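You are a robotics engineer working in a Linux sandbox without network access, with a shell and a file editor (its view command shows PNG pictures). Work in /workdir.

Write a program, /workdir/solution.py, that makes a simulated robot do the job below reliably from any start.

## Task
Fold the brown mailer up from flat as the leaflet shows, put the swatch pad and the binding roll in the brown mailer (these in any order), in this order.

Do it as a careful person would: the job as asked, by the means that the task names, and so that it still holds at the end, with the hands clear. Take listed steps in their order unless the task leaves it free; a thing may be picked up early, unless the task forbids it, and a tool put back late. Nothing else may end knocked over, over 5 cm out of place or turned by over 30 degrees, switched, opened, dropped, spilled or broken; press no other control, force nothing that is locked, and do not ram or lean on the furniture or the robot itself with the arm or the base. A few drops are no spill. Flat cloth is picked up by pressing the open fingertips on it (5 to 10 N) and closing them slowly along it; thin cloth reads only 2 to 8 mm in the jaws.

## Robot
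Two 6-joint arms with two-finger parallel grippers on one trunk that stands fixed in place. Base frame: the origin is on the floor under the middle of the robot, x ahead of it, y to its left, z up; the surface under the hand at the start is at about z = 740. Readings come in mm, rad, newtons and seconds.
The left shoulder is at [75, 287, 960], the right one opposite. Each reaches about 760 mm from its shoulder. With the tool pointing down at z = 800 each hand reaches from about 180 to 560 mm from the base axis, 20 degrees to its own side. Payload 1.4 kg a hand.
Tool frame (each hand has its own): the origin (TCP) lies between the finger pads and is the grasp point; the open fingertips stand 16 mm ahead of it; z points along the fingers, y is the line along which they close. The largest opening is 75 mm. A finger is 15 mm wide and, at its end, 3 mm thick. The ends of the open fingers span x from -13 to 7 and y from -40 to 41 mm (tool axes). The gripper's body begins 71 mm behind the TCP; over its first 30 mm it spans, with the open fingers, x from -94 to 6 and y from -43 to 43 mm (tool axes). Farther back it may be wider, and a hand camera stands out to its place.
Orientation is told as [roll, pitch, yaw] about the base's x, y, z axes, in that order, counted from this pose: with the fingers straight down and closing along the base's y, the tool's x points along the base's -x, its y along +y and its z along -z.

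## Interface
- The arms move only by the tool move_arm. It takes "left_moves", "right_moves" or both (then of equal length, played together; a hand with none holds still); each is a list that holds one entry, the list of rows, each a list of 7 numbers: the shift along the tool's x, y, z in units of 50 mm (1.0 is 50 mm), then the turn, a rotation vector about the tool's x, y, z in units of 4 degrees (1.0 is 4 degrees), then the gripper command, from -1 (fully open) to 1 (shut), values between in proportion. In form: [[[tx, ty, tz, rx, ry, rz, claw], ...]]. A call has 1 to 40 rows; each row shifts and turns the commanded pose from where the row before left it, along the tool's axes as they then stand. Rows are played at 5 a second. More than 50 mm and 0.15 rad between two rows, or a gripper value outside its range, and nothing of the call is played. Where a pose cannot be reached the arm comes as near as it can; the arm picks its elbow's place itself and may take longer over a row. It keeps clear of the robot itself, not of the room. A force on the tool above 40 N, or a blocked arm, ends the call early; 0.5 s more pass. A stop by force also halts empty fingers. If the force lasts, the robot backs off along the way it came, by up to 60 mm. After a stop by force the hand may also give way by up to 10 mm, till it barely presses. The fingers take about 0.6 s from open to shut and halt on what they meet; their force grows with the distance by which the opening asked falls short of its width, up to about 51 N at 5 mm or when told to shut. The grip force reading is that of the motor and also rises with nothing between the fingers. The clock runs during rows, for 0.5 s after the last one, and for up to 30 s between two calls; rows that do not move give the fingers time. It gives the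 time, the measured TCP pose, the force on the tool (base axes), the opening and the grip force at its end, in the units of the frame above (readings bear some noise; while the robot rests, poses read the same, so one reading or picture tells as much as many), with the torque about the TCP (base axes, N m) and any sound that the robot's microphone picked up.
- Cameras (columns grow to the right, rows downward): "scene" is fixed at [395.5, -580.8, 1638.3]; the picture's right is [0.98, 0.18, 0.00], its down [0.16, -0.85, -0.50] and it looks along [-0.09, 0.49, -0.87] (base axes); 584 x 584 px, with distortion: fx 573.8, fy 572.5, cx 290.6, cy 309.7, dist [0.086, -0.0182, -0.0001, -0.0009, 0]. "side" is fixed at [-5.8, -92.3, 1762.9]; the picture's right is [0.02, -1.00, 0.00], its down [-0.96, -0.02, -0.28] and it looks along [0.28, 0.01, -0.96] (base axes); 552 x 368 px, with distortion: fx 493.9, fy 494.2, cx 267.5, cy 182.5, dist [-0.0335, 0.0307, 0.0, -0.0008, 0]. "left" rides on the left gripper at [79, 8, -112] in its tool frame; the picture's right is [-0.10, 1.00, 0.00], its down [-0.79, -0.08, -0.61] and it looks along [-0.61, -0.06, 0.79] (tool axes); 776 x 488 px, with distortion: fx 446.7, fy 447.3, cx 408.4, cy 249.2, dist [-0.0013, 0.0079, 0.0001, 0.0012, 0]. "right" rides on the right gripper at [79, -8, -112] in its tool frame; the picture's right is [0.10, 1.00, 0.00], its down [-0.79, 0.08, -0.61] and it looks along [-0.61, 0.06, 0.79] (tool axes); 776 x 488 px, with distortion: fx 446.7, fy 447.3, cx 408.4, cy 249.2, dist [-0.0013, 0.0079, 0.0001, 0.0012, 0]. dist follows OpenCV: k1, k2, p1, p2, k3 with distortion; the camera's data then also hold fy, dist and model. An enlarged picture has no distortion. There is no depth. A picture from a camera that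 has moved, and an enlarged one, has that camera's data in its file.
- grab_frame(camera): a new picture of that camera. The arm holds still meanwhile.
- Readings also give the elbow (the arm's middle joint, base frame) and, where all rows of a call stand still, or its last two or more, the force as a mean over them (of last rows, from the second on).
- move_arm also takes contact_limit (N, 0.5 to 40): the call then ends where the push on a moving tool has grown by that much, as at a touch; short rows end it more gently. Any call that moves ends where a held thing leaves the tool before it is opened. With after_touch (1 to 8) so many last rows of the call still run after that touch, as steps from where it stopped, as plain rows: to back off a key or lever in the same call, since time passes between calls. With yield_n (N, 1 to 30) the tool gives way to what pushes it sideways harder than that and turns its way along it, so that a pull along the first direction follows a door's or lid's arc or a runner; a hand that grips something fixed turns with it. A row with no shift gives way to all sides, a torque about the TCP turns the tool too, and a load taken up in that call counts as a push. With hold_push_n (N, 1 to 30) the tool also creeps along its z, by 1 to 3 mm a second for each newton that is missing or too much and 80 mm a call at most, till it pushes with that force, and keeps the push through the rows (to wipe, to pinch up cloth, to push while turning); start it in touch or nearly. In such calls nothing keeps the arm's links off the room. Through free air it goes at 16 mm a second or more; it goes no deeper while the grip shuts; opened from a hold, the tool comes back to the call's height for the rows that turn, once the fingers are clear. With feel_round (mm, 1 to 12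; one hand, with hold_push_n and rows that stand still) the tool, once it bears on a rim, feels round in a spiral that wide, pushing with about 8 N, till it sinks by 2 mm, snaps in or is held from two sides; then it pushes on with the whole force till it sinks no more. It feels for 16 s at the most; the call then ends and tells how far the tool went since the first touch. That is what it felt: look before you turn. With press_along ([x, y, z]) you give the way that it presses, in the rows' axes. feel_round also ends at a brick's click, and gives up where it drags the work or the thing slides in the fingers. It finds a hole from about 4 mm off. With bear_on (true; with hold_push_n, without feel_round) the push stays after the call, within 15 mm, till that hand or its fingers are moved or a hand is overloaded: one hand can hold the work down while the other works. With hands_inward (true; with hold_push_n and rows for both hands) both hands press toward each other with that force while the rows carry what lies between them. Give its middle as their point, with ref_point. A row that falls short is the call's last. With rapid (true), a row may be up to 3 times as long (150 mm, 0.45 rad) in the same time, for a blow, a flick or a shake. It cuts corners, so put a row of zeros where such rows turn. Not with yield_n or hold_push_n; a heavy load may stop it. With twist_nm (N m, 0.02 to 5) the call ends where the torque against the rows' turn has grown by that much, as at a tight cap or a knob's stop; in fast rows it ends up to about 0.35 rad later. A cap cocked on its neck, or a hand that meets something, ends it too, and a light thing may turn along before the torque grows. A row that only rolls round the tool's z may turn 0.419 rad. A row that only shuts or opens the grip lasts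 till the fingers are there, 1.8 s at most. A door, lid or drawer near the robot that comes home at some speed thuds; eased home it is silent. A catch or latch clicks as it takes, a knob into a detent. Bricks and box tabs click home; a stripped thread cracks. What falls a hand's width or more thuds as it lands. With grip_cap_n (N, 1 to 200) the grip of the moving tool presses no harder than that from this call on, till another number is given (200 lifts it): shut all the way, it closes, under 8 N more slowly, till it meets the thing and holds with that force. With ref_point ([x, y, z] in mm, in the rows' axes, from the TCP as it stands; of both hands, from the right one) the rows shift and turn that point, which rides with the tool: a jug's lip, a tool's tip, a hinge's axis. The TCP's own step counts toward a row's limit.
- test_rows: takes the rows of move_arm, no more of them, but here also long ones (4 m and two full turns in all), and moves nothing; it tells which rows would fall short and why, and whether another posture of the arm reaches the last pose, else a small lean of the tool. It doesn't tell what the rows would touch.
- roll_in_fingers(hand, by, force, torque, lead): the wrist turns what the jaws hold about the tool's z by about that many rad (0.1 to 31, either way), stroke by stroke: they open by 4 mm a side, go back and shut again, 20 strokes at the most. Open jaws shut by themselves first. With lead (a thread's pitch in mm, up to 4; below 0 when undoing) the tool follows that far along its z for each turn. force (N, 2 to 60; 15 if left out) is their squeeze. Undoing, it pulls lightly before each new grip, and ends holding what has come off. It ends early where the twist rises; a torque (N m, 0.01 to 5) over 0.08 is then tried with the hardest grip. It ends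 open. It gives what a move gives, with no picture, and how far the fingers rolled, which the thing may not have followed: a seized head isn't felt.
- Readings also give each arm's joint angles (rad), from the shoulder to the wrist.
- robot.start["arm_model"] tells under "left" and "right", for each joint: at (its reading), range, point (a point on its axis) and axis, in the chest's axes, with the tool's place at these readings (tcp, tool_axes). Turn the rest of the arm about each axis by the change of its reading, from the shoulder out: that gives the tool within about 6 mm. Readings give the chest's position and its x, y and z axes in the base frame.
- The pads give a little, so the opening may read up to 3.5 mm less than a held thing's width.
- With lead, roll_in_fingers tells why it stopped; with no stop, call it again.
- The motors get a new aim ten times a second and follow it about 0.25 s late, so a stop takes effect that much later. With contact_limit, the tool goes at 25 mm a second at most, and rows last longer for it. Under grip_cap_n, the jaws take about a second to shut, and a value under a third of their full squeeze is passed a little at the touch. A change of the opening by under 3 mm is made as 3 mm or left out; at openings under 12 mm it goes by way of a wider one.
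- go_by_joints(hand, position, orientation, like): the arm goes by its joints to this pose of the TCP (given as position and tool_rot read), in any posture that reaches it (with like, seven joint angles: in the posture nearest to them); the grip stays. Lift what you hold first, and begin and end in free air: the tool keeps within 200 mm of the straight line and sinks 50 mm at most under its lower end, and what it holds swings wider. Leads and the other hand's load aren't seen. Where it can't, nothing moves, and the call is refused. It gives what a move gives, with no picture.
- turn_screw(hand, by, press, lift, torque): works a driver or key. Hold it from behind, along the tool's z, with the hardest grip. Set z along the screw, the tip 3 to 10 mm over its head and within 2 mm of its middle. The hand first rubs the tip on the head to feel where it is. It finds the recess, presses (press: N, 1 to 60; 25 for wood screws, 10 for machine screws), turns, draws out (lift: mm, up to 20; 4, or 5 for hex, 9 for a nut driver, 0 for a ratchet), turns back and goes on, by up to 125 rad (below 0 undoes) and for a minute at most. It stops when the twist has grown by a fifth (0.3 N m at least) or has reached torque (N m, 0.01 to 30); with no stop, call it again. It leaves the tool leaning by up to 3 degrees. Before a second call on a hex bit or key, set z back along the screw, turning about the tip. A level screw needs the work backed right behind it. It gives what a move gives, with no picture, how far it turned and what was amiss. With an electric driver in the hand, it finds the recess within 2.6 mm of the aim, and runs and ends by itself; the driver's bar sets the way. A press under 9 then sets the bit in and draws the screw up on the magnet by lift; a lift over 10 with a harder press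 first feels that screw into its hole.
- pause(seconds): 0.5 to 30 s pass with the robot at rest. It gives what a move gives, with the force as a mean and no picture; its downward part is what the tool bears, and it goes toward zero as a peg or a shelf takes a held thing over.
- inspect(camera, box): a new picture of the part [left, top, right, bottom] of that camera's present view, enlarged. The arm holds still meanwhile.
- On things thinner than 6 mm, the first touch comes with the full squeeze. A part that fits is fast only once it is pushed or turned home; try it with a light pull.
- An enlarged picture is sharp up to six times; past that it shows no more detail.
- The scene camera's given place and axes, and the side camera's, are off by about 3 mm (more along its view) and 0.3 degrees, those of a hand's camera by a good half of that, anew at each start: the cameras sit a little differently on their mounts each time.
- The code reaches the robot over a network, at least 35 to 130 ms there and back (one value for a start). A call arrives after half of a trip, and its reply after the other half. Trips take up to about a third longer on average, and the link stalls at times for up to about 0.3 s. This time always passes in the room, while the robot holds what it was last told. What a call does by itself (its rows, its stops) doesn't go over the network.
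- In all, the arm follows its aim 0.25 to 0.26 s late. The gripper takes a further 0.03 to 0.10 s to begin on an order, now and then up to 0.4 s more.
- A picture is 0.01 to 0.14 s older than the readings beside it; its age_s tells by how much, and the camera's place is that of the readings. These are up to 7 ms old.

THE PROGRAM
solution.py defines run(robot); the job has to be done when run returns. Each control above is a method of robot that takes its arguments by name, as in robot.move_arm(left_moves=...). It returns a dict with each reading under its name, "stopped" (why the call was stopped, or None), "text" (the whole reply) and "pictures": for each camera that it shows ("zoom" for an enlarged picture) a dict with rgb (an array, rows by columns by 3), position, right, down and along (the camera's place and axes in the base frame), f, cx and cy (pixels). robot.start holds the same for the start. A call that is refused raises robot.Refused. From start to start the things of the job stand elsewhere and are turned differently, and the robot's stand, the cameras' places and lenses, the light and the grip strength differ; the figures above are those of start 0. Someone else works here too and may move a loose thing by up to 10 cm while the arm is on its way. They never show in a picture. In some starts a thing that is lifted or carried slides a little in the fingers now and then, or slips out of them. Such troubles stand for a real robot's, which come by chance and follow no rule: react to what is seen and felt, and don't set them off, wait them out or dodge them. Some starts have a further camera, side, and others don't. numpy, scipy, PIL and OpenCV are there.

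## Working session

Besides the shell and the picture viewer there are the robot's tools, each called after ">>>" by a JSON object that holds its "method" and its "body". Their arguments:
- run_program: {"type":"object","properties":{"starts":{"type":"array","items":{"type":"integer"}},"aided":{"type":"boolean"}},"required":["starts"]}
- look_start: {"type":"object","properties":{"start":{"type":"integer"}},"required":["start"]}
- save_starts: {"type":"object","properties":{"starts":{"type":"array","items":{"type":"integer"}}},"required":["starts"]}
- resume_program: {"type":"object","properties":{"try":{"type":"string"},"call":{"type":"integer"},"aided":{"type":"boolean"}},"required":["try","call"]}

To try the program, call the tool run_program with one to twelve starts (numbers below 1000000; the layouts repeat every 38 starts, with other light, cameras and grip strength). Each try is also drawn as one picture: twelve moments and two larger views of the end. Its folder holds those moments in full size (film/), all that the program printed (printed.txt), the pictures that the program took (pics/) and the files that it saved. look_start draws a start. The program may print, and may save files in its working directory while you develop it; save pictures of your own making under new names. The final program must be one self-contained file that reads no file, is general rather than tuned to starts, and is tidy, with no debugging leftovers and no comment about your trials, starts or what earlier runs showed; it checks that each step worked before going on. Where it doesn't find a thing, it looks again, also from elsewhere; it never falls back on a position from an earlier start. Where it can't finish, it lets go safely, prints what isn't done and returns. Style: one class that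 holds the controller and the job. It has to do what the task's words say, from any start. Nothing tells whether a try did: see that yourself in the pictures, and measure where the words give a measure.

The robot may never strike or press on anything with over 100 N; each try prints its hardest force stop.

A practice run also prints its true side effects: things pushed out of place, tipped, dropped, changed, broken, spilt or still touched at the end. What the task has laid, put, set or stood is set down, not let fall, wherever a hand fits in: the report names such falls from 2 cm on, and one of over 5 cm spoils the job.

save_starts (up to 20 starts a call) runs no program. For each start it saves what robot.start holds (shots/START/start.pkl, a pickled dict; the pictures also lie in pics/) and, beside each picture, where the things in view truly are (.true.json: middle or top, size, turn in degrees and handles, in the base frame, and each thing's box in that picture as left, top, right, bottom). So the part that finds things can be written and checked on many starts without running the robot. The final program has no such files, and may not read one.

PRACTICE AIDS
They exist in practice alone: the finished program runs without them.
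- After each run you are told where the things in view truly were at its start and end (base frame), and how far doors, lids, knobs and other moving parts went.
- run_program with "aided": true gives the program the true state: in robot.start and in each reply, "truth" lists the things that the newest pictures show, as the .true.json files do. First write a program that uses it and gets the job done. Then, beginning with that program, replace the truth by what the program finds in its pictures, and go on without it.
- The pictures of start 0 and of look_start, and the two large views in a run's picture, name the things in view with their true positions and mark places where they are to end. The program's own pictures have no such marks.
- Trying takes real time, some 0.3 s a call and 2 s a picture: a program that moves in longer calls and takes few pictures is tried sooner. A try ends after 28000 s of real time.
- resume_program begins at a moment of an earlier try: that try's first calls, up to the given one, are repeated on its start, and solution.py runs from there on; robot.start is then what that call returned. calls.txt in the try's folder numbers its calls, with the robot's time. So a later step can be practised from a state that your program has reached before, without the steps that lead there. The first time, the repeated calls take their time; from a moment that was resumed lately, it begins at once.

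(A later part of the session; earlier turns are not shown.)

```bash
cd /workdir/src; cat b_arm.py; cat d_job.py
```

```text
class MailerJob:
    """The controller of both arms and the job that they do."""

    def __init__(self, robot):
        self.robot = robot
        self.reading = robot.start
        self.errors = {hand: np.zeros(len(ARM_ERRORS)) for hand in HANDS}
        self.order, self.aim, self.push, self.mount = {}, {}, {}, {}
        self.opening = {hand: JAWS for hand in HANDS}
        self.pose = np.zeros(3)
        self.angles = {}
        self.clicks = 0
        for hand in HANDS:
            self.take_stock(hand)
            view, (place, turn) = view_of(robot.start['pictures'][hand]), self.read_pose(hand)
            self.mount[hand] = (view.position - place) @ turn, view.axes @ turn

    # ---- Kinematics

    @staticmethod
    def shoulder(hand):
        return vec(60, 300 * SIDE[hand], 960)

    def forward(self, hand, q):
        """The TCP's place and turn, and a point on each joint's axis with that axis."""
        heading = spin((0, 0, np.degrees(q[0])))
        out, across = heading[:, 0], heading[:, 1]
        shoulder = self.shoulder(hand) + 20 * out
        elbow = shoulder + UPPER_ARM * (np.sin(q[1]) * out + np.cos(q[1]) * UP)
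        bend = q[1] + q[2] - FOREARM_KINK
        wrist = elbow + FOREARM * (np.sin(bend) * out + np.cos(bend) * UP)
        pitched = heading @ spin((0, np.degrees(q[1:4].sum()) - 90, 0))
        flange = wrist + WRIST * pitched[:, 0]
        turn = (pitched @ spin((0, 0, np.degrees(q[4]))) @ spin((-np.degrees(q[5]), 0, 0))
                @ spin((0, 90, 0)))
        points = np.array([self.shoulder(hand), shoulder, elbow, wrist, flange, flange])
        axes = np.array([UP, across, across, across, pitched[:, 2], -turn[:, 2]])
        return flange + turn @ WRIST_TO_TCP, turn, points, axes

    def inverse(self, hand, place, turn):
        """The joint angles of a pose, and how far (mm) it lies inside the arm's reach."""
        flange = place - turn @ WRIST_TO_TCP - self.shoulder(hand)
        heading = np.arctan2(flange[1], flange[0])
        out = vec(np.cos(heading), np.sin(heading), 0)
        across = vec(-out[1], out[0], 0)
        pitch = np.arctan2(-turn[2, 2], turn[:, 2] @ out)
        ahead = np.cos(pitch) * out - np.sin(pitch) * UP
        above = np.sin(pitch) * out + np.cos(pitch) * UP
        wrist = flange - WRIST * ahead - 20 * out
        span = np.linalg.norm(wrist)
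        bend = np.arccos(np.clip((span ** 2 - UPPER_ARM ** 2 - FOREARM ** 2)
                                 / (2 * UPPER_ARM * FOREARM), -1, 1))
        lift = (np.arctan2(wrist @ out, wrist[2])
                - np.arctan2(FOREARM * np.sin(bend), UPPER_ARM + FOREARM * np.cos(bend)))
        elbow = bend + FOREARM_KINK
        q = vec(heading, lift, elbow, pitch - lift - elbow + np.pi / 2,
                np.arcsin(np.clip(turn[:, 2] @ across, -1, 1)),
                np.arctan2(-turn[:, 1] @ above, -turn[:, 0] @ above))
        room = 200 * np.minimum(q - JOINT_MIN, JOINT_MAX - q).min()
        return q, min(room, UPPER_ARM + FOREARM - span)

    def posture(self, hand, place, turn, push=NO_PUSH):
        """A pose's joint angles, and the joints' torques from the arm's weight and from a push."""
        q = self.inverse(hand, place, turn)[0]
        _, _, points, axes = self.forward(hand, q)

        def torques(at, force):
            return (np.cross(at - points, force) * axes).sum(1) / 1000

        weight = sum(torques(centre, -9.81 * mass * UP) * (np.arange(6) < joints)
                     for centre, mass, joints in ((points[2], 1.0, 2), (points[3], 0.8, 3),
                                                  (points[4], 0.4, 4),
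                                                  (place + turn @ (-44, 0, -120), 1.0, 6)))
        return q, weight, torques(place + turn @ push.ref, push.force)

    def corrected(self, hand, posture, errors):
        """Where the tool truly is when the motors read this posture."""
        q, weight, effort = posture
        load = weight - effort
        off = errors[:6] + (SAG + errors[6:12]) * load + errors[12:18] * np.tanh(load / 0.05)
        place, turn, _, _ = self.forward(hand, q + np.radians(off))
        foot, tilt = self.shoulder(hand), spin(errors[18:21])
        return foot + tilt @ (place - foot) + errors[21:24], tilt @ turn

    def order_for(self, hand, place, turn, push):
        """The pose to order so that the soft arm truly gets there and pushes with that force."""
        order_place, order_turn = place, turn
        for _ in range(3):
            posture = self.posture(hand, order_place, order_turn, push)
            got_place, got_turn = self.corrected(hand, posture, self.errors[hand])
            order_place = order_place + place - got_place
            order_turn = turn @ got_turn.T @ order_turn
        q, room = self.inverse(hand, order_place, order_turn)
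        if room < 0:
            raise Trouble(f'the {hand} hand cannot reach {place.round()}')
        return self.forward(hand, np.clip(q + posture[2] / STIFFNESS, JOINT_MIN, JOINT_MAX))[:2]

    # ---- Readings

    def read_pose(self, hand):
        turn = Rotation.from_euler('xyz', self.reading[f'{hand}_tool_rot']).as_matrix()
        return vec(*self.reading[f'{hand}_position']), turn @ FINGERS_DOWN

    def true_pose(self, hand):
        return self.corrected(hand, self.posture(hand, *self.read_pose(hand), self.push[hand]),
                              self.errors[hand])

    def take_stock(self, hand):
        """Plans the hand's next move from where it stands now."""
        self.push[hand] = NO_PUSH
        self.order[hand] = self.read_pose(hand)
        self.aim[hand] = self.true_pose(hand)

    def frame(self, hand, pose=None):
        """The origin and axes of the mailer's frame, and the mirror for this hand's side."""
        x, y, yaw = self.pose if pose is None else pose
        mirror = np.diag([1.0, SIDE[hand], 1.0])
        return vec(x, y, TABLE), spin((0, 0, yaw)) @ mirror, mirror

    def tip(self, hand, ref=TIP):
        """Where a point of the tool is in the mailer's frame."""
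        origin, axes, mirror = self.frame(hand)
        place, turn = self.true_pose(hand)
        return (place + turn @ mirror @ ref - origin) @ axes

    def width(self, hand):
        return self.reading[f'{hand}_grip_width']

    # ---- Moves

    def target(self, hand, step, pose=None):
        """The TCP's place and turn in the base frame at a step."""
        origin, axes, mirror = self.frame(hand, pose)
        turn = self.aim[hand][1] if step.turn is None else axes @ step.turn @ mirror
        return origin + axes @ step.point - turn @ mirror @ step.ref, turn

    def room(self, hand, steps, pose=None):
        """How far (mm) the worst of these steps lies inside the arm's reach."""
        return min(self.inverse(hand, *self.target(hand, step, pose))[1] for step in steps)

    def row(self, hand, place, turn, opening, push=NO_PUSH):
        """The rows of move_arm that take the hand to this aim."""
        last_place, last_turn = self.order[hand]
        goal_place, goal_turn = self.order_for(hand, place, turn, push)
        shift, swing = (goal_place - last_place) @ last_turn, spin_of(last_turn.T @ goal_turn)
        count = int(max(np.linalg.norm(shift) / 49, np.linalg.norm(swing) / 8.5)) + 1
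        claw = float(np.clip(1 - 2 * opening / JAWS, -1, 1))
        self.order[hand], self.aim[hand] = (goal_place, goal_turn), (place, turn)
        self.opening[hand], self.push[hand] = opening, push
        return [[*(shift @ spin(swing * k / count) / count / 50), *(swing / count / 4), claw]
                for k in range(count)]

    def straight(self, hand, steps):
        """The rows that go through the steps on straight lines."""
        _, axes, mirror = self.frame(hand)
        rows = []
        for step in steps:
            ref = mirror @ step.ref
            (place, turn), opening, push = self.aim[hand], self.opening[hand], self.push[hand].force
            goal_place, goal_turn = self.target(hand, step)
            start = place + turn @ ref
            shift, swing = goal_place + goal_turn @ ref - start, spin_of(turn.T @ goal_turn)
            spread = 0 if step.opening is None else step.opening - opening
            extra = axes @ step.push - push
            count = int(np.ceil(max(step.rows, np.linalg.norm(shift) / step.speed,
                                    np.linalg.norm(swing) / 7, np.linalg.norm(extra) / 8)))
            for part in np.arange(1, count + 1) / count:
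                now = turn @ spin(swing * part)
                rows += self.row(hand, start + shift * part - now @ ref, now,
                                 opening + spread * part, Push(push + extra * part, ref))
        return rows

    def play(self, rows, **options):
        """Plays each hand's rows; a hand with fewer of them waits for the other."""
        count = max(len(some) for some in rows.values())
        for first in range(0, count, 40):
            moves = {}
            for hand, some in rows.items():
                some = some + [[0] * 6 + some[-1][6:]] * (count - len(some))
                moves[f'{hand}_moves'] = [np.array(some[first:first + 40], float).tolist()]
            self.reading = self.robot.move_arm(**moves, **options)
            self.clicks += self.reading['text'].count('click')
            short = [key for key in self.reading if 'out of reach' in key]
            if self.reading['stopped'] or short:
                for hand in rows:
                    self.take_stock(hand)
                raise Trouble(f"a move ended early ({self.reading['stopped'] or short[0]})")

    def move(self, hand, *steps, **options):
        self.play({hand: self.straight(hand, steps)}, **options)

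    def lack(self, hand, step):
        """The further push that would bring the soft arm to this step's point."""
        _, axes, mirror = self.frame(hand)
        place, turn, points, hinges = self.forward(hand, self.inverse(hand, *self.aim[hand])[0])
        levers = np.cross(hinges, place + turn @ mirror @ step.ref - points) @ axes
        give = levers.T * (1 / STIFFNESS + np.radians(SAG)) @ levers / 1000
        return np.linalg.solve(give + 0.2 * np.eye(3), step.point - self.tip(hand, step.ref))

    def follow(self, hand, *legs):
        """Moves leg by leg against the card's spring, and adds the push that has been lacking."""
        extra = np.zeros(3)
        for leg in legs:
            self.move(hand, *(step._replace(push=step.push + extra) for step in leg))
            self.note(f'leg {leg[-1].point.round()} {(leg[-1].push + extra).round()}')
            extra += np.clip(0.75 * self.lack(hand, leg[-1]), -5, 5)
            extra *= min(1, 16 / np.linalg.norm(extra))

    def swing(self, hand, step):
        """The rows that turn the joints evenly to a step, through free air."""
        start = self.inverse(hand, *self.aim[hand])[0]
        goal = self.inverse(hand, *self.target(hand, step))[0]
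        path = [self.forward(hand, q)[:2] for q in np.linspace(start, goal, 9)]
        length = sum(max(np.linalg.norm(b[0] - a[0]) / 42,
                         np.linalg.norm(spin_of(a[1].T @ b[1])) / 7.5)
                     for a, b in zip(path, path[1:]))
        opening = self.opening[hand] if step.opening is None else step.opening
        return [row for q in np.linspace(start, goal, int(length) + 2)[1:]
                for row in self.row(hand, *self.forward(hand, q)[:2], opening)]

    def travel(self, hand, *steps):
        self.play({hand: [row for step in steps for row in self.swing(hand, step)]})

    def wait(self, seconds):
        self.reading = self.robot.pause(seconds=seconds)

    # ---- Holding the mailer down

    def hold(self, hand, spot, turn, opening=50, pull=(0, 0)):
        """Pins the mailer's floor to the table with the fingertips."""
        point, turn = vec(*spot, CARD + 2), tool(*turn)
        self.travel(hand, Step(point + (-30, 10, 85), turn, opening))
        self.look(hand)
        self.move(hand, Step(point + 6 * UP), Step(point, speed=3), Step(point, push=-6 * UP, rows=2))
        self.move(hand, Step(self.tip(hand), push=(*pull, -20 if opening else -14), rows=3))
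        self.note('hold')

    def unhold(self, hand):
        origin, axes, _ = self.frame(hand)
        place, turn = self.aim[hand]
        point = (place + turn @ TIP - origin) @ axes
        self.move(hand, Step(point, rows=4), Step(point + 8 * UP, speed=5),
                  Step(point + (-30, 10, 85)))
        self.note('unhold')

    def park(self, hand):
        self.travel(hand, self.within_reach(hand, Step((-60, 230, 170), tool(-30, 0, 10))))

    # ---- Front and back wall

    def crease_wall(self, hand, wall):
        """Breaks a wall's crease: one finger stands on the blank, the other lifts the rim."""
        s, v, lean, height, top = (1, 113, -7, 55.5, 35) if wall == 'back' else (-1, 65, 0, 58, 32)
        rest = np.radians(max(self.angles.get(wall, 0), 0))
        ahead = 70.8 - height * np.cos(rest)
        rim = height * np.sin(rest)
        first = max(np.degrees(np.arcsin((rim - 7) / 71)), 0) if rim > 3 else -2
        bite = min(rim, 7)

        def step(roll, opening=None, push=(0, 0, 0), above=0, **more):
            tilt = np.radians(roll)
            gap = opening or (ahead * np.cos(tilt) - 1.5
                              + np.sqrt(height ** 2 - (bite + ahead * np.sin(tilt)) ** 2))
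            return Step((s * (64 - ahead - above * np.sin(tilt)), v, CARD + 2 + above * np.cos(tilt)),
                        tool(-90, -s * roll, lean), opening or gap - 18, push,
                        (0, -s * gap / 2, 16), **more)

        self.travel(hand, step(first, JAWS, above=80))
        self.look(hand)
        self.move(hand, step(first, JAWS, above=12), step(first, JAWS, speed=4),
                  step(first, JAWS, -26 * UP))
        self.note(f'down {first:.0f}')
        self.move(hand, step(first, push=-26 * UP), grip_cap_n=18 if rim < 3 else 11)
        self.note('shut')
        for roll in np.linspace(first, top, 5)[1:]:
            try:
                self.move(hand, step(roll, push=(-s * min(3 + roll / 8, 7), 0, -26), rows=3),
                          grip_cap_n=18 if roll < 18 and rim < 3 else 12)
            except Trouble:
                break
            self.note(f'roll{roll:.0f}')
            if self.width(hand) < 54:
                break
        else:
            self.wait(4)
        self.note('held')
        self.move(hand, step(roll, JAWS, -6 * UP, rows=3), step(max(first, 15), JAWS, -3 * UP),
                  step(15, JAWS, above=80))
        self.angles[wall] = 20
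        self.look(hand, wall)

    def overfold(self, hand, wall, v, goal=149):
        """Presses a wall on from where the finger has it, and waits till its crease has set."""
        s = 1 if wall == 'back' else -1
        _, axes, mirror = self.frame(hand)
        turn, force = axes.T @ self.aim[hand][1] @ mirror, 6.0
        for angle in (goal - 13, goal - 7, goal - 3, goal, goal, goal):
            u, _, z = self.tip(hand)
            radius = np.clip(np.hypot(u - 64 * s, z), 34, 54)
            point = touch([wall], {wall: angle}, (s * (64 + radius), v), turn)
            outward, _, normal = fold({wall: angle})[wall][0].T
            self.move(hand, Step(point, push=force * normal + s * outward * (44 - radius) / 4,
                                 speed=3, rows=3))
            short = (point - self.tip(hand)) @ normal
            self.note(f'over{angle} r{radius:.0f} f{force:.0f} short{short:.1f}')
            force = np.clip(force + min(1.2 * short, 5), 2, 24)
        self.wait(15)
        self.note('held')

    def lift_lid(self):
        """Takes the lid's wing between the open fingers and swings the back wall up with it."""
        hand = 'left'
        table = [(10, 38, 68, 10), (35, 32, 76, 25), (50, 28, 75, 38), (70, 20, 68, 52),
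                 (90, 14, 62, 65), (120, 15, 62, 72)]

        def under(angle, push=2, out=0, above=0):
            yaw, roll, twist = blend(angle, table)
            turn, shift = fold({'back': angle})['back']
            return Step(turn @ (198, 142 + out, 0) + shift + above * UP,
                        tool(yaw, roll) @ spin((0, 0, twist)), JAWS, push * turn[:, 2],
                        (5.5, JAWS / 2, -24), 12)

        first = max(self.angles['back'] - 4, 9.5)
        self.travel(hand, under(first, 0, 60, 80))
        self.look(hand, 'back')
        self.move(hand, under(first, 0, 50, 10), under(first, 0, 40))
        self.note('beside')
        self.move(hand, under(first, 0))
        self.note('under')
        self.move(hand, *map(under, np.linspace(first + 8, 120, 12)))
        self.note('lift')
        self.wait(4)
        self.move(hand, *(under(angle, 0) for angle in range(110, 50, -10)), under(55, 0, 60))
        self.angles['back'] = 58
        self.look(hand, 'back')

    def raise_back_wall(self):
        hand, panels = 'left', ['back', 'lid', 'left wing']
        # Wall angle, the tool's yaw, roll and lean, the spot of the card under the tip.
        table = [(45, 35, 52, 0, 200, 108), (70, 25, 45, 0, 200, 108), (90, 10, 30, 5, 190, 102),
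                 (110, -20, 22, 8, 150, 80), (125, -55, 22, 10, 112, 62), (132, -70, 22, 10, 108, 60)]

        def behind(angle, push=1.5, out=0):
            *turn, u, v = blend(angle, table)
            turn, normal = tool(*turn), fold({'back': angle})['back'][0][:, 2]
            point = touch(panels, {'back': angle}, (u, v), turn)
            return Step(point + (0, out, 0), turn, 0, push * normal, speed=12)

        first = self.angles['back'] - 7
        self.travel(hand, behind(first, 0, 65))
        self.move(hand, behind(first, 0), *map(behind, np.linspace(first + 5, 132, 16)))
        self.note('sweep')
        self.overfold(hand, 'back', 60)
        self.move(hand, *(behind(angle, 0) for angle in range(140, 70, -5)), behind(75, 0, 70))
        self.angles.update({'back': 88, 'left back ear': -25, 'right back ear': -25})
        self.travel(hand, Step((0, 210, 150), tool(-30, 10, 15)))
        self.look(hand, 'back')
        self.unhold('right')

    def raise_front_wall(self):
        hand, turn, spot = 'right', tool(-90, -20, 31), (-108, 67)

        def on_wall(angle, push=3):
            point = touch(['front'], {'front': angle}, spot, turn)
            return Step(np.maximum(point, (-999, 0, 5)), turn, 0,
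                        push * fold({'front': angle})['front'][0][:, 2], speed=10)

        self.travel(hand, Step((-135, 110, 110), turn, 0))
        self.travel('left', Step((-40, 130, 130), tool(-15, 10, 35)))
        self.hold('left', (16, 40), (-10, 0, 34), pull=(-3, 0))
        self.look(hand, 'front')
        self.move(hand, Step((-135, 67, 30)), Step((-132, 67, 5), speed=8))
        self.note('behind')
        self.follow(hand, *([on_wall(angle, 5) for angle in range(last - 15, last + 1, 5)]
                            for last in (45, 70, 90, 110, 130)))
        self.overfold(hand, 'front', spot[1])
        self.move(hand, *(on_wall(angle, 0) for angle in range(140, 60, -10)), Step((-95, 90, 100)))
        self.angles.update({'front': 88, 'left front ear': -25, 'right front ear': -25})
        self.look(hand, 'front')

    # ---- Ears

    def fold_ear(self, hand, wall):
        ear, s = f'left {wall} ear', 1 if wall == 'back' else -1
        # Ear angle, the tool's yaw, roll and lean, the finger's distance from the ear's crease.
        table = ([(-44, 77, 47, -19, 52), (0, 41, 43, 9, 52), (30, 16, 40, 28, 45), (60, 19, 39, 31, 38),
                  (156, 28, 36, 39, 38)] if wall == 'back' else
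                 [(-55, -79, -14, 17, 42), (156, -88, 2, 43, 38)])

        def on_ear(angle, push=2):
            *turn, radius = blend(angle, table)
            turn, angles = tool(*turn), {wall: self.angles[wall], ear: angle}
            return Step(touch([ear], angles, (s * 102, 100 + radius), turn), turn, 0,
                        push * fold(angles)[ear][0][:, 2], speed=14)

        start = on_ear(-44, 0)
        self.travel(hand, start._replace(point=start.point + ((0, 55, 50) if s > 0 else (0, 10, 55))))
        self.look(hand)
        self.move(hand, start._replace(point=start.point + ((0, 25, 5) if s > 0 else (0, 0, 25))), start)
        self.note('behind')
        self.follow(hand, *([on_ear(angle) for angle in range(last - 30, last + 1, 15)]
                            for last in (0, 45, 90, 135)), [on_ear(148)], [on_ear(156)], [on_ear(156)])
        self.wait(12)
        self.note('held')
        end = on_ear(72, 0)
        self.move(hand, *(on_ear(angle, 0) for angle in (145, 130, 115, 100, 85)), end,
                  Step(end.point + (-10, 35, 70)))
        self.angles[f'{hand} {wall} ear'] = 91
        self.look(hand, f'{hand} {wall} ear')

    # ---- Side walls

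    def roll_side(self, hand):
        for lean in range(14, 52, 3):
            u = -15 + (lean - 14) / 2
            if self.room(hand, [Step((u, 92, 66), tool(0, 0, lean)), Step((u, 92, 10), tool(0, 0, lean)),
                                Step((u, 66, 66), tool(0, 0, lean))]) > 15:
                break
        low = 5.5 * np.sin(np.radians(lean))

        def step(v, z, roll, opening, finger=0, push=(0, 0), **more):
            return Step((u, v, z + low), tool(0, roll, lean), opening, (0, *push),
                        (0, finger * opening / 2, 16), **more)

        def on_inner(outer, top, inner, along, roll, push=2):
            turn, angles = tool(0, roll, lean), {'left outer': outer, 'left top': top, 'left inner': inner}
            point = touch(['left inner', 'left top'], angles, (u, 168 + along), turn)
            return Step(np.maximum(point, (-99, 0, 2.5 + low)), turn, 0, push * fold(angles)['left inner'][0][:, 2], speed=9)

        self.travel(hand, step(225, 90, 20, JAWS, 1))
        self.look(hand)
        self.move(hand, step(231, 10, 20, JAWS, 1), step(231, .8, 20, JAWS, 1, (0, -3), speed=3),
                  step(225, .8, 20, JAWS, 1, (-6, -1), speed=2))
        self.note(f'lean{lean} rim')
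        for angle in (10, 25, 35, 45):
            c, s = np.cos(np.radians(angle)), np.sin(np.radians(angle))
            self.move(hand, step(164 + 60 * c, 1 + 60 * s, 20, JAWS, 1, (-6 * c - 2 * s, 2 * c - 6 * s), speed=6))
            self.note(f'lift{angle}')
        self.wait(2)
        self.move(hand, step(228, 35, 20, JAWS, 1, speed=8), step(240, 40, 50, 0, 0, rows=6))
        self.angles[f'{hand} inner'] = 12
        self.look(hand, f'{hand} inner')
        self.move(hand, step(232, 2.5, 50, 0, speed=10))
        for v in (215, 200, 185):
            self.move(hand, step(v, 2.5, 50, 0, 0, (-3, 0), speed=6))
            self.note(f'wedge{v}')
        for state in ((15, 3, 24, 16, 50), (30, 4, 24, 18, 48), (50, 4, 24, 20, 44), (70, 4, 24, 22, 40), (90, 5, 26, 25, 32),
                      (92, 25, 32, 28, 24), (92, 50, 36, 30, 12), (92, 54, 38, 30, 0)):
            self.move(hand, on_inner(*state))
            self.note(f'{state}')
        self.move(hand, step(64, 64, 0, 0, -1), step(64, 64, 0, 60, -1, rows=8))
        self.note('open')
        for v, z, opening in ((62, 54, 58), (62, 42, 54), (68, 32, 46), (78, 22, 34), (88, 13, 23)):
            self.move(hand, step(v, z, 0, opening, -1, speed=6))
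            self.note(f'{v},{z}')
        self.move(hand, step(99, 11, 0, 0, rows=3), grip_cap_n=200)
        self.note('pinch')
        self.move(hand, step(100, 4, 0, 0, 0, (0, -8), rows=4))
        self.note('slide')
        self.move(hand, step(100, 8, 0, 30, rows=2), step(100, 78, 0, 30), step(100, 70, 0, 3, rows=3))
        self.note('above')
        for force in (5, 12, 20):
            self.move(hand, step(99.5, 60, 0, 3, 0, (0, -force), speed=4, rows=2))
            self.note(f'press{force}')
        self.move(hand, step(99.5, 62, 0, 3), step(130, 130, 10, 3))
        self.angles.update({f'{hand} {part}': 90 for part in ('outer', 'top', 'inner')})
        self.look(hand)

    def stages(self):
        def walls1():
            self.park('right')
            self.crease_wall('left', 'front')
            self.crease_wall('left', 'back')
            self.park('left')

        def lid():
            self.hold('right', (-26, 55), (-100, -50, 8), 0)
            self.lift_lid()

        def ears_r():
            self.travel('right', Step((-40, 200, 130), tool(-20, 20, 15)))
            self.fold_ear('right', 'back')
            self.fold_ear('right', 'front')

        def ears_l():
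            self.park('right')
            self.unhold('left')
            self.park('left')
            self.hold('right', (15, 40), (-32, 0, 42))
            self.fold_ear('left', 'back')
            self.fold_ear('left', 'front')

        def side_r():
            self.park('left')
            self.unhold('right')
            self.park('right')
            self.hold('left', (8, 30), (-20, 0, 36))
            self.roll_side('right')

        return [self.survey, walls1, lid, self.raise_back_wall, self.raise_front_wall, ears_r, ears_l,
                lambda: self.roll_side('left'), side_r]

    def note(self, text):
        pass
```

```bash
cd /workdir; ls; cat b.sh; cat src/harness.py; cat src/c_see.py; cat smoke.py
```

```text
b.sh
cal.py
caldata.py
cho.py
dev.py
dry.py
e.py
fits.pkl
geo.py
layouts.pkl
lib.py
mk.sh
mont.py
n.sh
o1.txt
o2.txt
off.py
pics
runs
sh.py
shots
smoke.py
solution.py
src
start0
t1.py
t10.py
t11.py
t12.py
t13.py
t14.py
t15.py
t16.py
t17.py
t18.py
t19.py
t2.py
t20.py
t21.py
t22.py
t23.py
t24.py
t25.py
t26.py
t27.py
t3.py
t30.py
t31.py
t32.py
t33.py
t34.py
t35.py
t36.py
t37.py
t38.py
t39.py
t4.py
t40.py
t41.py
t42.py
t43.py
t5.py
t6.py
t7.py
t8.py
t9.py
top.py
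v
vis.py
cat src/a_head.py src/a2_eye.py src/b_arm.py src/c_see.py src/d_job.py src/harness.py src/exp.py > solution.py
import pickle, glob, builtins, time, traceback, os
np.set_printoptions(precision=1,suppress=True,linewidth=200)
def print(*a):
    with open('notes.txt','a') as f: builtins.print(*a,file=f)
TN={'tuck flap':'tuck','front wall':'front','back wall':'back','lid':'lid'}
for _s in HANDS:
    for _n,_k in [('outer wall','outer'),('wall top','top'),('inner wall','inner'),('front ear','front ear'),('back ear','back ear'),('lid wing','wing')]: TN[f'{_s} {_n}']=f'{_s} {_k}'
MID={'floor':(0,0),'back':(92.9,0),'front':(-92.9,0),'lid':(184.3,0)}
for _s,_k in SIDE.items(): MID.update({_s+' back ear':(91.8,128.4*_k),_s+' front ear':(-91.8,128.4*_k),_s+' inner':(0,196.4*_k),_s+' outer':(0,132.4*_k),_s+' top':(0,164.8*_k),_s+' wing':(186.1,113.4*_k)})
def short(n): return n if ' ' not in n else n[0].upper()+''.join(w[0] for w in n.split()[1:])
def truth_of(truth):
    C={};an={}
    for t in truth or []:
        if t['name'].startswith('brown') and 'centre' in t:
            n=TN.get(t['name'][13:],'floor');C[n]=t['centre']
            if 'now' in t: an[n]=t['now']
            if n=='floor': fl=t
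    return C,an
def plain(x):
    if hasattr(x,'_fields'): return {'__nt':type(x).__name__,'v':[plain(a) for a in x]}
    if isinstance(x,dict): return {k:plain(v) for k,v in x.items()}
    if isinstance(x,(list,tuple)): return type(x)(plain(v) for v in x)
    return x.copy() if isinstance(x,np.ndarray) else x
def unplain(x):
    if isinstance(x,dict): return globals()[x['__nt']](*map(unplain,x['v'])) if '__nt' in x else {k:unplain(v) for k,v in x.items()}
    if isinstance(x,(list,tuple)): return type(x)(unplain(v) for v in x)
    return x
class Spy:
    def __init__(s,robot): s.r=robot;s.start=robot.start;s.angles={};s.C={};s.T={};s.feed(robot.start)
    def feed(s,r):
        if r.get('truth'):
            s.C,an=truth_of(r['truth']);s.angles.update(an);s.T.update({t['name']:t for t in r['truth']})
        return r
    def pose(s):
        F=fold(s.angles);ks=[k for k in MID if k in s.C]
        if len(ks)<3: return None
        a=np.array([(F[k][0]@vec(*MID[k],1.4)+F[k][1])[:2] for k in ks]);b=np.array([s.C[k][:2] for k in ks]);a0,b0=a-a.mean(0),b-b.mean(0)
        y=np.degrees(np.arctan2((a0[:,0]*b0[:,1]-a0[:,1]*b0[:,0]).sum(),(a0*b0).sum()))
        return np.r_[b.mean(0)-spin((0,0,y))[:2,:2]@a.mean(0),y]
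    def __getattr__(s,n):
        f=getattr(s.r,n);return (lambda **k:s.feed(f(**k))) if callable(f) else f
class Dev(MailerJob):
    gauge=None;use_truth=False
    def __init__(s,robot):
        if robot.start['clock']>0: robot.start={**robot.start,**robot.pause(seconds=.5),'pictures':pickle.load(open('/workdir/shots/0/start.pkl','rb'))['pictures']}
        super().__init__(Spy(robot));s.log=[];s.states={};s.hand='left';s.seen={}
    KEEP=('stages','lastpic','robot','reading','log','states','seen')
    def checkpoint(s,i):
        s.states[i]=dict({k:plain(v) for k,v in s.__dict__.items() if k not in s.KEEP and not callable(v)},_spy=(dict(s.robot.angles),dict(s.robot.T)),_clock=s.reading['clock'],_pos=[s.read_pose(h)[0] for h in HANDS])
        pickle.dump(s.states,open('states.pkl','wb'));print(f'== stage {i} at {s.reading["clock"]:.1f}')
    def restore(s,t0):
        for f in sorted(glob.glob('/workdir/runs/*/states.pkl'))[::-1]:
            S=pickle.load(open(f,'rb'))
            for i,d in sorted(S.items())[::-1]:
                if abs(d['_clock']-t0)<2.5 and sum(np.linalg.norm(p-s.read_pose(h)[0]) for p,h in zip(d['_pos'],HANDS))<3:
                    s.__dict__.update({k:unplain(v) for k,v in d.items() if k[0]!='_' and k!='use_truth'});s.robot.angles={**d['_spy'][0],**s.robot.angles};s.robot.T={**d['_spy'][1],**s.robot.T}
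                    s.states={k:v for k,v in S.items() if k<i};print('resumed',f,i);return i
        raise SystemExit('no state')
    def picture(s,c):
        s.lastpic=super().picture(c);return s.lastpic
    def shoot(s,hand):
        shot=super().shoot(hand);p=s.lastpic;v=s.sight(hand,shot)
        s.log.append(dict(cam=hand,pic=p,tag=f"{s.reading['clock']:.0f}",posture=shot[0],mount=shot[1][:2],view=v[:2],pose=s.pose.copy(),angles=dict(s.angles),tpose=s.tpose(),tangles=dict(s.robot.angles),T=dict(s.robot.T),clock=s.reading['clock'],reading={k:v for k,v in s.reading.items() if k not in('pictures','text','truth')}))
        return shot
    def tpose(s):
        t=s.robot.pose()
        return t if t is None or s.gauge is None else t+s.gauge
    def play(s,rows,**k):
        s.hand=list(rows)[0];super().play(rows,**k)
    def survey(s):
        t=time.process_time();r=super().survey();tp=s.robot.pose()
        if tp is not None: s.gauge=s.pose-tp
        print('survey',s.pose,'gauge',s.gauge,'cpu',round(time.process_time()-t));return r
    def note(s,text):
        h=s.hand;_,ax,_=s.frame(h);an=s.robot.angles;tp=s.tpose()
        ch=' '.join(f'{short(k)}={v:.0f}' for k,v in an.items() if abs(v-s.seen.get(k,0))>=1.5);s.seen.update({k:v for k,v in an.items() if abs(v-s.seen.get(k,0))>=1.5})
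        mv='' if tp is None or np.abs((tp-s.pose)/(1.5,1.5,.7)).max()<1 else f'M{tp-s.pose}'
        if s.robot.C.get('floor',(0,0,0))[2]>743: mv+=f" UP{s.robot.C['floor'][2]-741:.0f}"
        err=(s.true_pose(h)[0]+s.true_pose(h)[1]@TIP-s.aim[h][0]-s.aim[h][1]@TIP)@ax
        f=lambda a:','.join(f'{x:.0f}' for x in a)
        print(f"[{s.reading['clock']:.0f}] {text}: {h[0]}({f(s.tip(h))}) e({f(err)}) F({f(vec(*s.reading[h+'_wrist_force'])@ax)}) g{s.width(h):.0f}/{s.reading[h+'_finger_force']:.0f} {ch} {mv} {'CLICK'*s.reading['text'].count('click')}".replace('-0,','0,').replace('-0)','0)'))
    def look(s,hand,*creases,**k):
        if not s.use_truth: r=super().look(hand,*creases,**k);s.hand=hand;s.note('look');return r
        s.shoot(hand);s.hand=hand;s.note(f'look{len(s.log)-1}');tp=s.tpose();s.log[-1]['creases']=creases
        if tp is not None: s.pose=tp
        for c in creases: s.angles[c]=s.robot.angles[c]
def run(robot):
    t0=robot.start['clock'];j=Dev(robot);first=j.restore(t0) if t0>0 else 0
    try:
        setup(j)
        for i,st in enumerate(j.stages()):
            if first<=i<=LAST: j.checkpoint(i);st()
        j.checkpoint(min(LAST+1,i+1))
    except Exception as e:
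        tb=traceback.extract_tb(e.__traceback__);print('EXC',type(e).__name__,str(e)[:200],[f'{t.name}:{t.lineno}' for t in tb[1:]][:6])
        for j.hand in HANDS: j.note('end')
    pickle.dump(plain(j.log),open('log.pkl','wb'))
    # ---- Seeing

    def picture(self, camera):
        return self.robot.grab_frame(camera=camera)['pictures'][camera]

    def shoot(self, hand):
        """The arm's posture, and a picture of the hand's camera placed in the tool's frame."""
        view = view_of(self.picture(hand))
        position, axes = self.mount[hand]
        turn = view.axes.T @ axes
        return (self.posture(hand, view.position - turn @ position, turn, self.push[hand]),
                view._replace(position=position, axes=axes))

    def sight(self, hand, shot, errors=None):
        """The view of a shot, from where the camera truly was."""
        errors = self.errors[hand] if errors is None else errors
        place, turn = self.corrected(hand, shot[0], errors)
        mount = nudged(shot[1], errors[24:])
        return mount._replace(position=place + turn @ mount.position, axes=mount.axes @ turn.T)

    def within_reach(self, hand, step):
        """The step, drawn lower or toward the hand's shoulder as far as its reach asks."""
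        origin, axes, _ = self.frame(hand)
        home = ((self.shoulder(hand) + (150, 0, 0) - origin) @ axes - step.point) * (1, 1, 0)
        for back in np.arange(0, 1, 0.05):
            for height in (step.point[2], min(step.point[2], 130)):
                nearer = step._replace(point=vec(*step.point[:2], height) + back * home)
                if self.room(hand, [nearer]) > 20:
                    return nearer
        raise Trouble(f'the {hand} hand cannot get above the mailer')

    def find_blank(self):
        """The blank's rough pose: from the fixed cameras if they show it, else from the hands."""
        def best_of(pictures):
            return max((seek_mailer(view_of(picture), vec(360, 100, 0), {}, 230, 60)
                        for picture in pictures), key=lambda found: found[1])

        pose, score = best_of(picture for name, picture in self.robot.start['pictures'].items()
                              if name not in HANDS)
        for v in (260, 120):
            if score > 0.25:
                break
            self.pose = vec(360, 0, 0)
            self.play({hand: self.swing(hand, Step((-60, v, 230), tool(-35))) for hand in HANDS})
            pose, score = best_of(map(self.picture, ('scene', *HANDS)))
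        if score < 0.15:
            raise Trouble('the flat mailer is not to be seen')
        return pose

    def survey(self):
        """Views the blank from many postures, to learn its pose and both arms' errors."""
        blank = self.find_blank()
        self.pose = vec(max(blank[0], 380), blank[1], np.clip(blank[2], 5, 15))
        shots = []
        for point, turn in SURVEY:
            step = Step(point, tool(*turn))
            self.play({hand: self.swing(hand, self.within_reach(hand, step)) for hand in HANDS})
            shots += [(hand, self.shoot(hand)) for hand in HANDS]
        fits = [align(seek_camera(self.sight(hand, shot), blank), blank, {}, (3, 15), (0, 0), {},
                      (20, 12, 6, 3)) for hand, shot in shots]
        blank = self.calibrate(blank, shots, [fit.edges for fit in fits])
        edges = [find_edges(self.sight(hand, shot), blank, {}, 5) for hand, shot in shots]
        self.pose = self.calibrate(blank, shots, edges)
        return [self.sight(hand, shot) for hand, shot in shots]

    def calibrate(self, blank, shots, edges):
        """Fits both arms' errors and the blank's pose to the edges found in the shots."""
        used = [(hand, shot, found) for (hand, shot), found in zip(shots, edges)
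                if len(found.chosen) > 50]
        if min(sum(hand == each for each, _, _ in used) for hand in HANDS) < 5:
            raise Trouble('the hands do not see enough of the blank')
        doubt = np.r_[20, 20, 3, ARM_ERRORS, ARM_ERRORS]

        def unpack(x):
            return blank + (x * doubt)[:3], dict(zip(HANDS, np.split((x * doubt)[3:], 2)))

        def misses(x):
            pose, errors = unpack(x)
            return 0.3 * np.concatenate([x] + [
                misfit(self.sight(hand, shot, errors[hand]), pose, {}, found)
                for hand, shot, found in used])

        start = np.r_[0, 0, 0, self.errors['left'], self.errors['right']] / doubt
        result = least_squares(misses, start, loss='soft_l1', f_scale=0.3, max_nfev=15)
        if np.median(abs(result.fun[len(doubt):])) > 0.3 * 2.5:
            raise Trouble('the pictures of the blank do not agree')
        pose, self.errors = unpack(result.x)
        for hand in HANDS:
            self.aim[hand] = self.true_pose(hand)
        return pose

    def look(self, hand, *creases):
        shot = self.shoot(hand)

"""smoke.py run stage: runs solution.py against a kinematic fake from that checkpoint; prints the call to resume from"""
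import sys,pickle,glob,os,runpy,numpy as np,cv2
from scipy.spatial.transform import Rotation
d=os.path.abspath(glob.glob(f'runs/{int(sys.argv[1]):03d}_*')[0]);S=pickle.load(open(d+'/states.pkl','rb'))[int(sys.argv[2])]
pics=pickle.load(open('shots/25/start.pkl','rb'))['pictures'];FD=np.diag([-1.,1,-1])
class Fake:
    class Refused(Exception): pass
    def __init__(s):
        s.P={h:(p,S['order'][h][1]) for h,p in zip(('left','right'),S['_pos'])};s.g=dict(S['opening']);s.t=S['_clock'];s.start=s.rep()
        if s.t==0: s.start=pickle.load(open('/workdir/shots/25/start.pkl','rb'))
    def rep(s):
        r={'stopped':None,'clock':s.t,'text':'','pictures':{}}
        for h in s.P: r.update({h+'_position':s.P[h][0],h+'_tool_rot':Rotation.from_matrix(s.P[h][1]@FD).as_euler('xyz'),h+'_grip_width':s.g[h],h+'_finger_force':10,h+'_wrist_force':(0,0,0),h+'_moment':(0,0,0)})
        return r
    def move_arm(s,**k):
        for h in s.P:
            for r in k.get(h+'_moves',[[]])[0]:
                r=np.array(r);assert np.linalg.norm(r[:3])<=1 and np.linalg.norm(r[3:6])*4<=8.59
                p,R=s.P[h];s.P[h]=p+R@r[:3]*50,R@cv2.Rodrigues(np.radians(r[3:6]*4))[0];s.g[h]=(1-r[6])*37.5
        s.t+=.7+.2*max(len(v[0]) for n,v in k.items() if 'moves' in n);return s.rep()
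    def pause(s,seconds): s.t+=seconds;return s.rep()
    def grab_frame(s,camera):
        p=dict(pics[camera if camera in pics else 'scene'])
        if camera in s.P: m=S['mount'][camera];x,R=s.P[camera];A=m[1]@R.T;p.update(position=x+R@m[0],right=A[0],down=A[1],along=A[2])
        return {'pictures':{camera:p},'text':'','stopped':None,'clock':s.t}
os.makedirs('/tmp/smoke',exist_ok=True);os.chdir('/tmp/smoke');open('notes.txt','w').close()
f=Fake();runpy.run_path('/workdir/solution.py')['run'](f);t=open('notes.txt').read()
print(t[t.index('EXC'):][:400] if 'EXC' in t else f'ok {f.t-S["_clock"]:.0f} s, {len(t)} chars')
print('resume',os.path.basename(d),[l.split()[:2] for l in open(d+'/calls.txt') if abs(float(l.split()[1])-S['_clock'])<.7])
```

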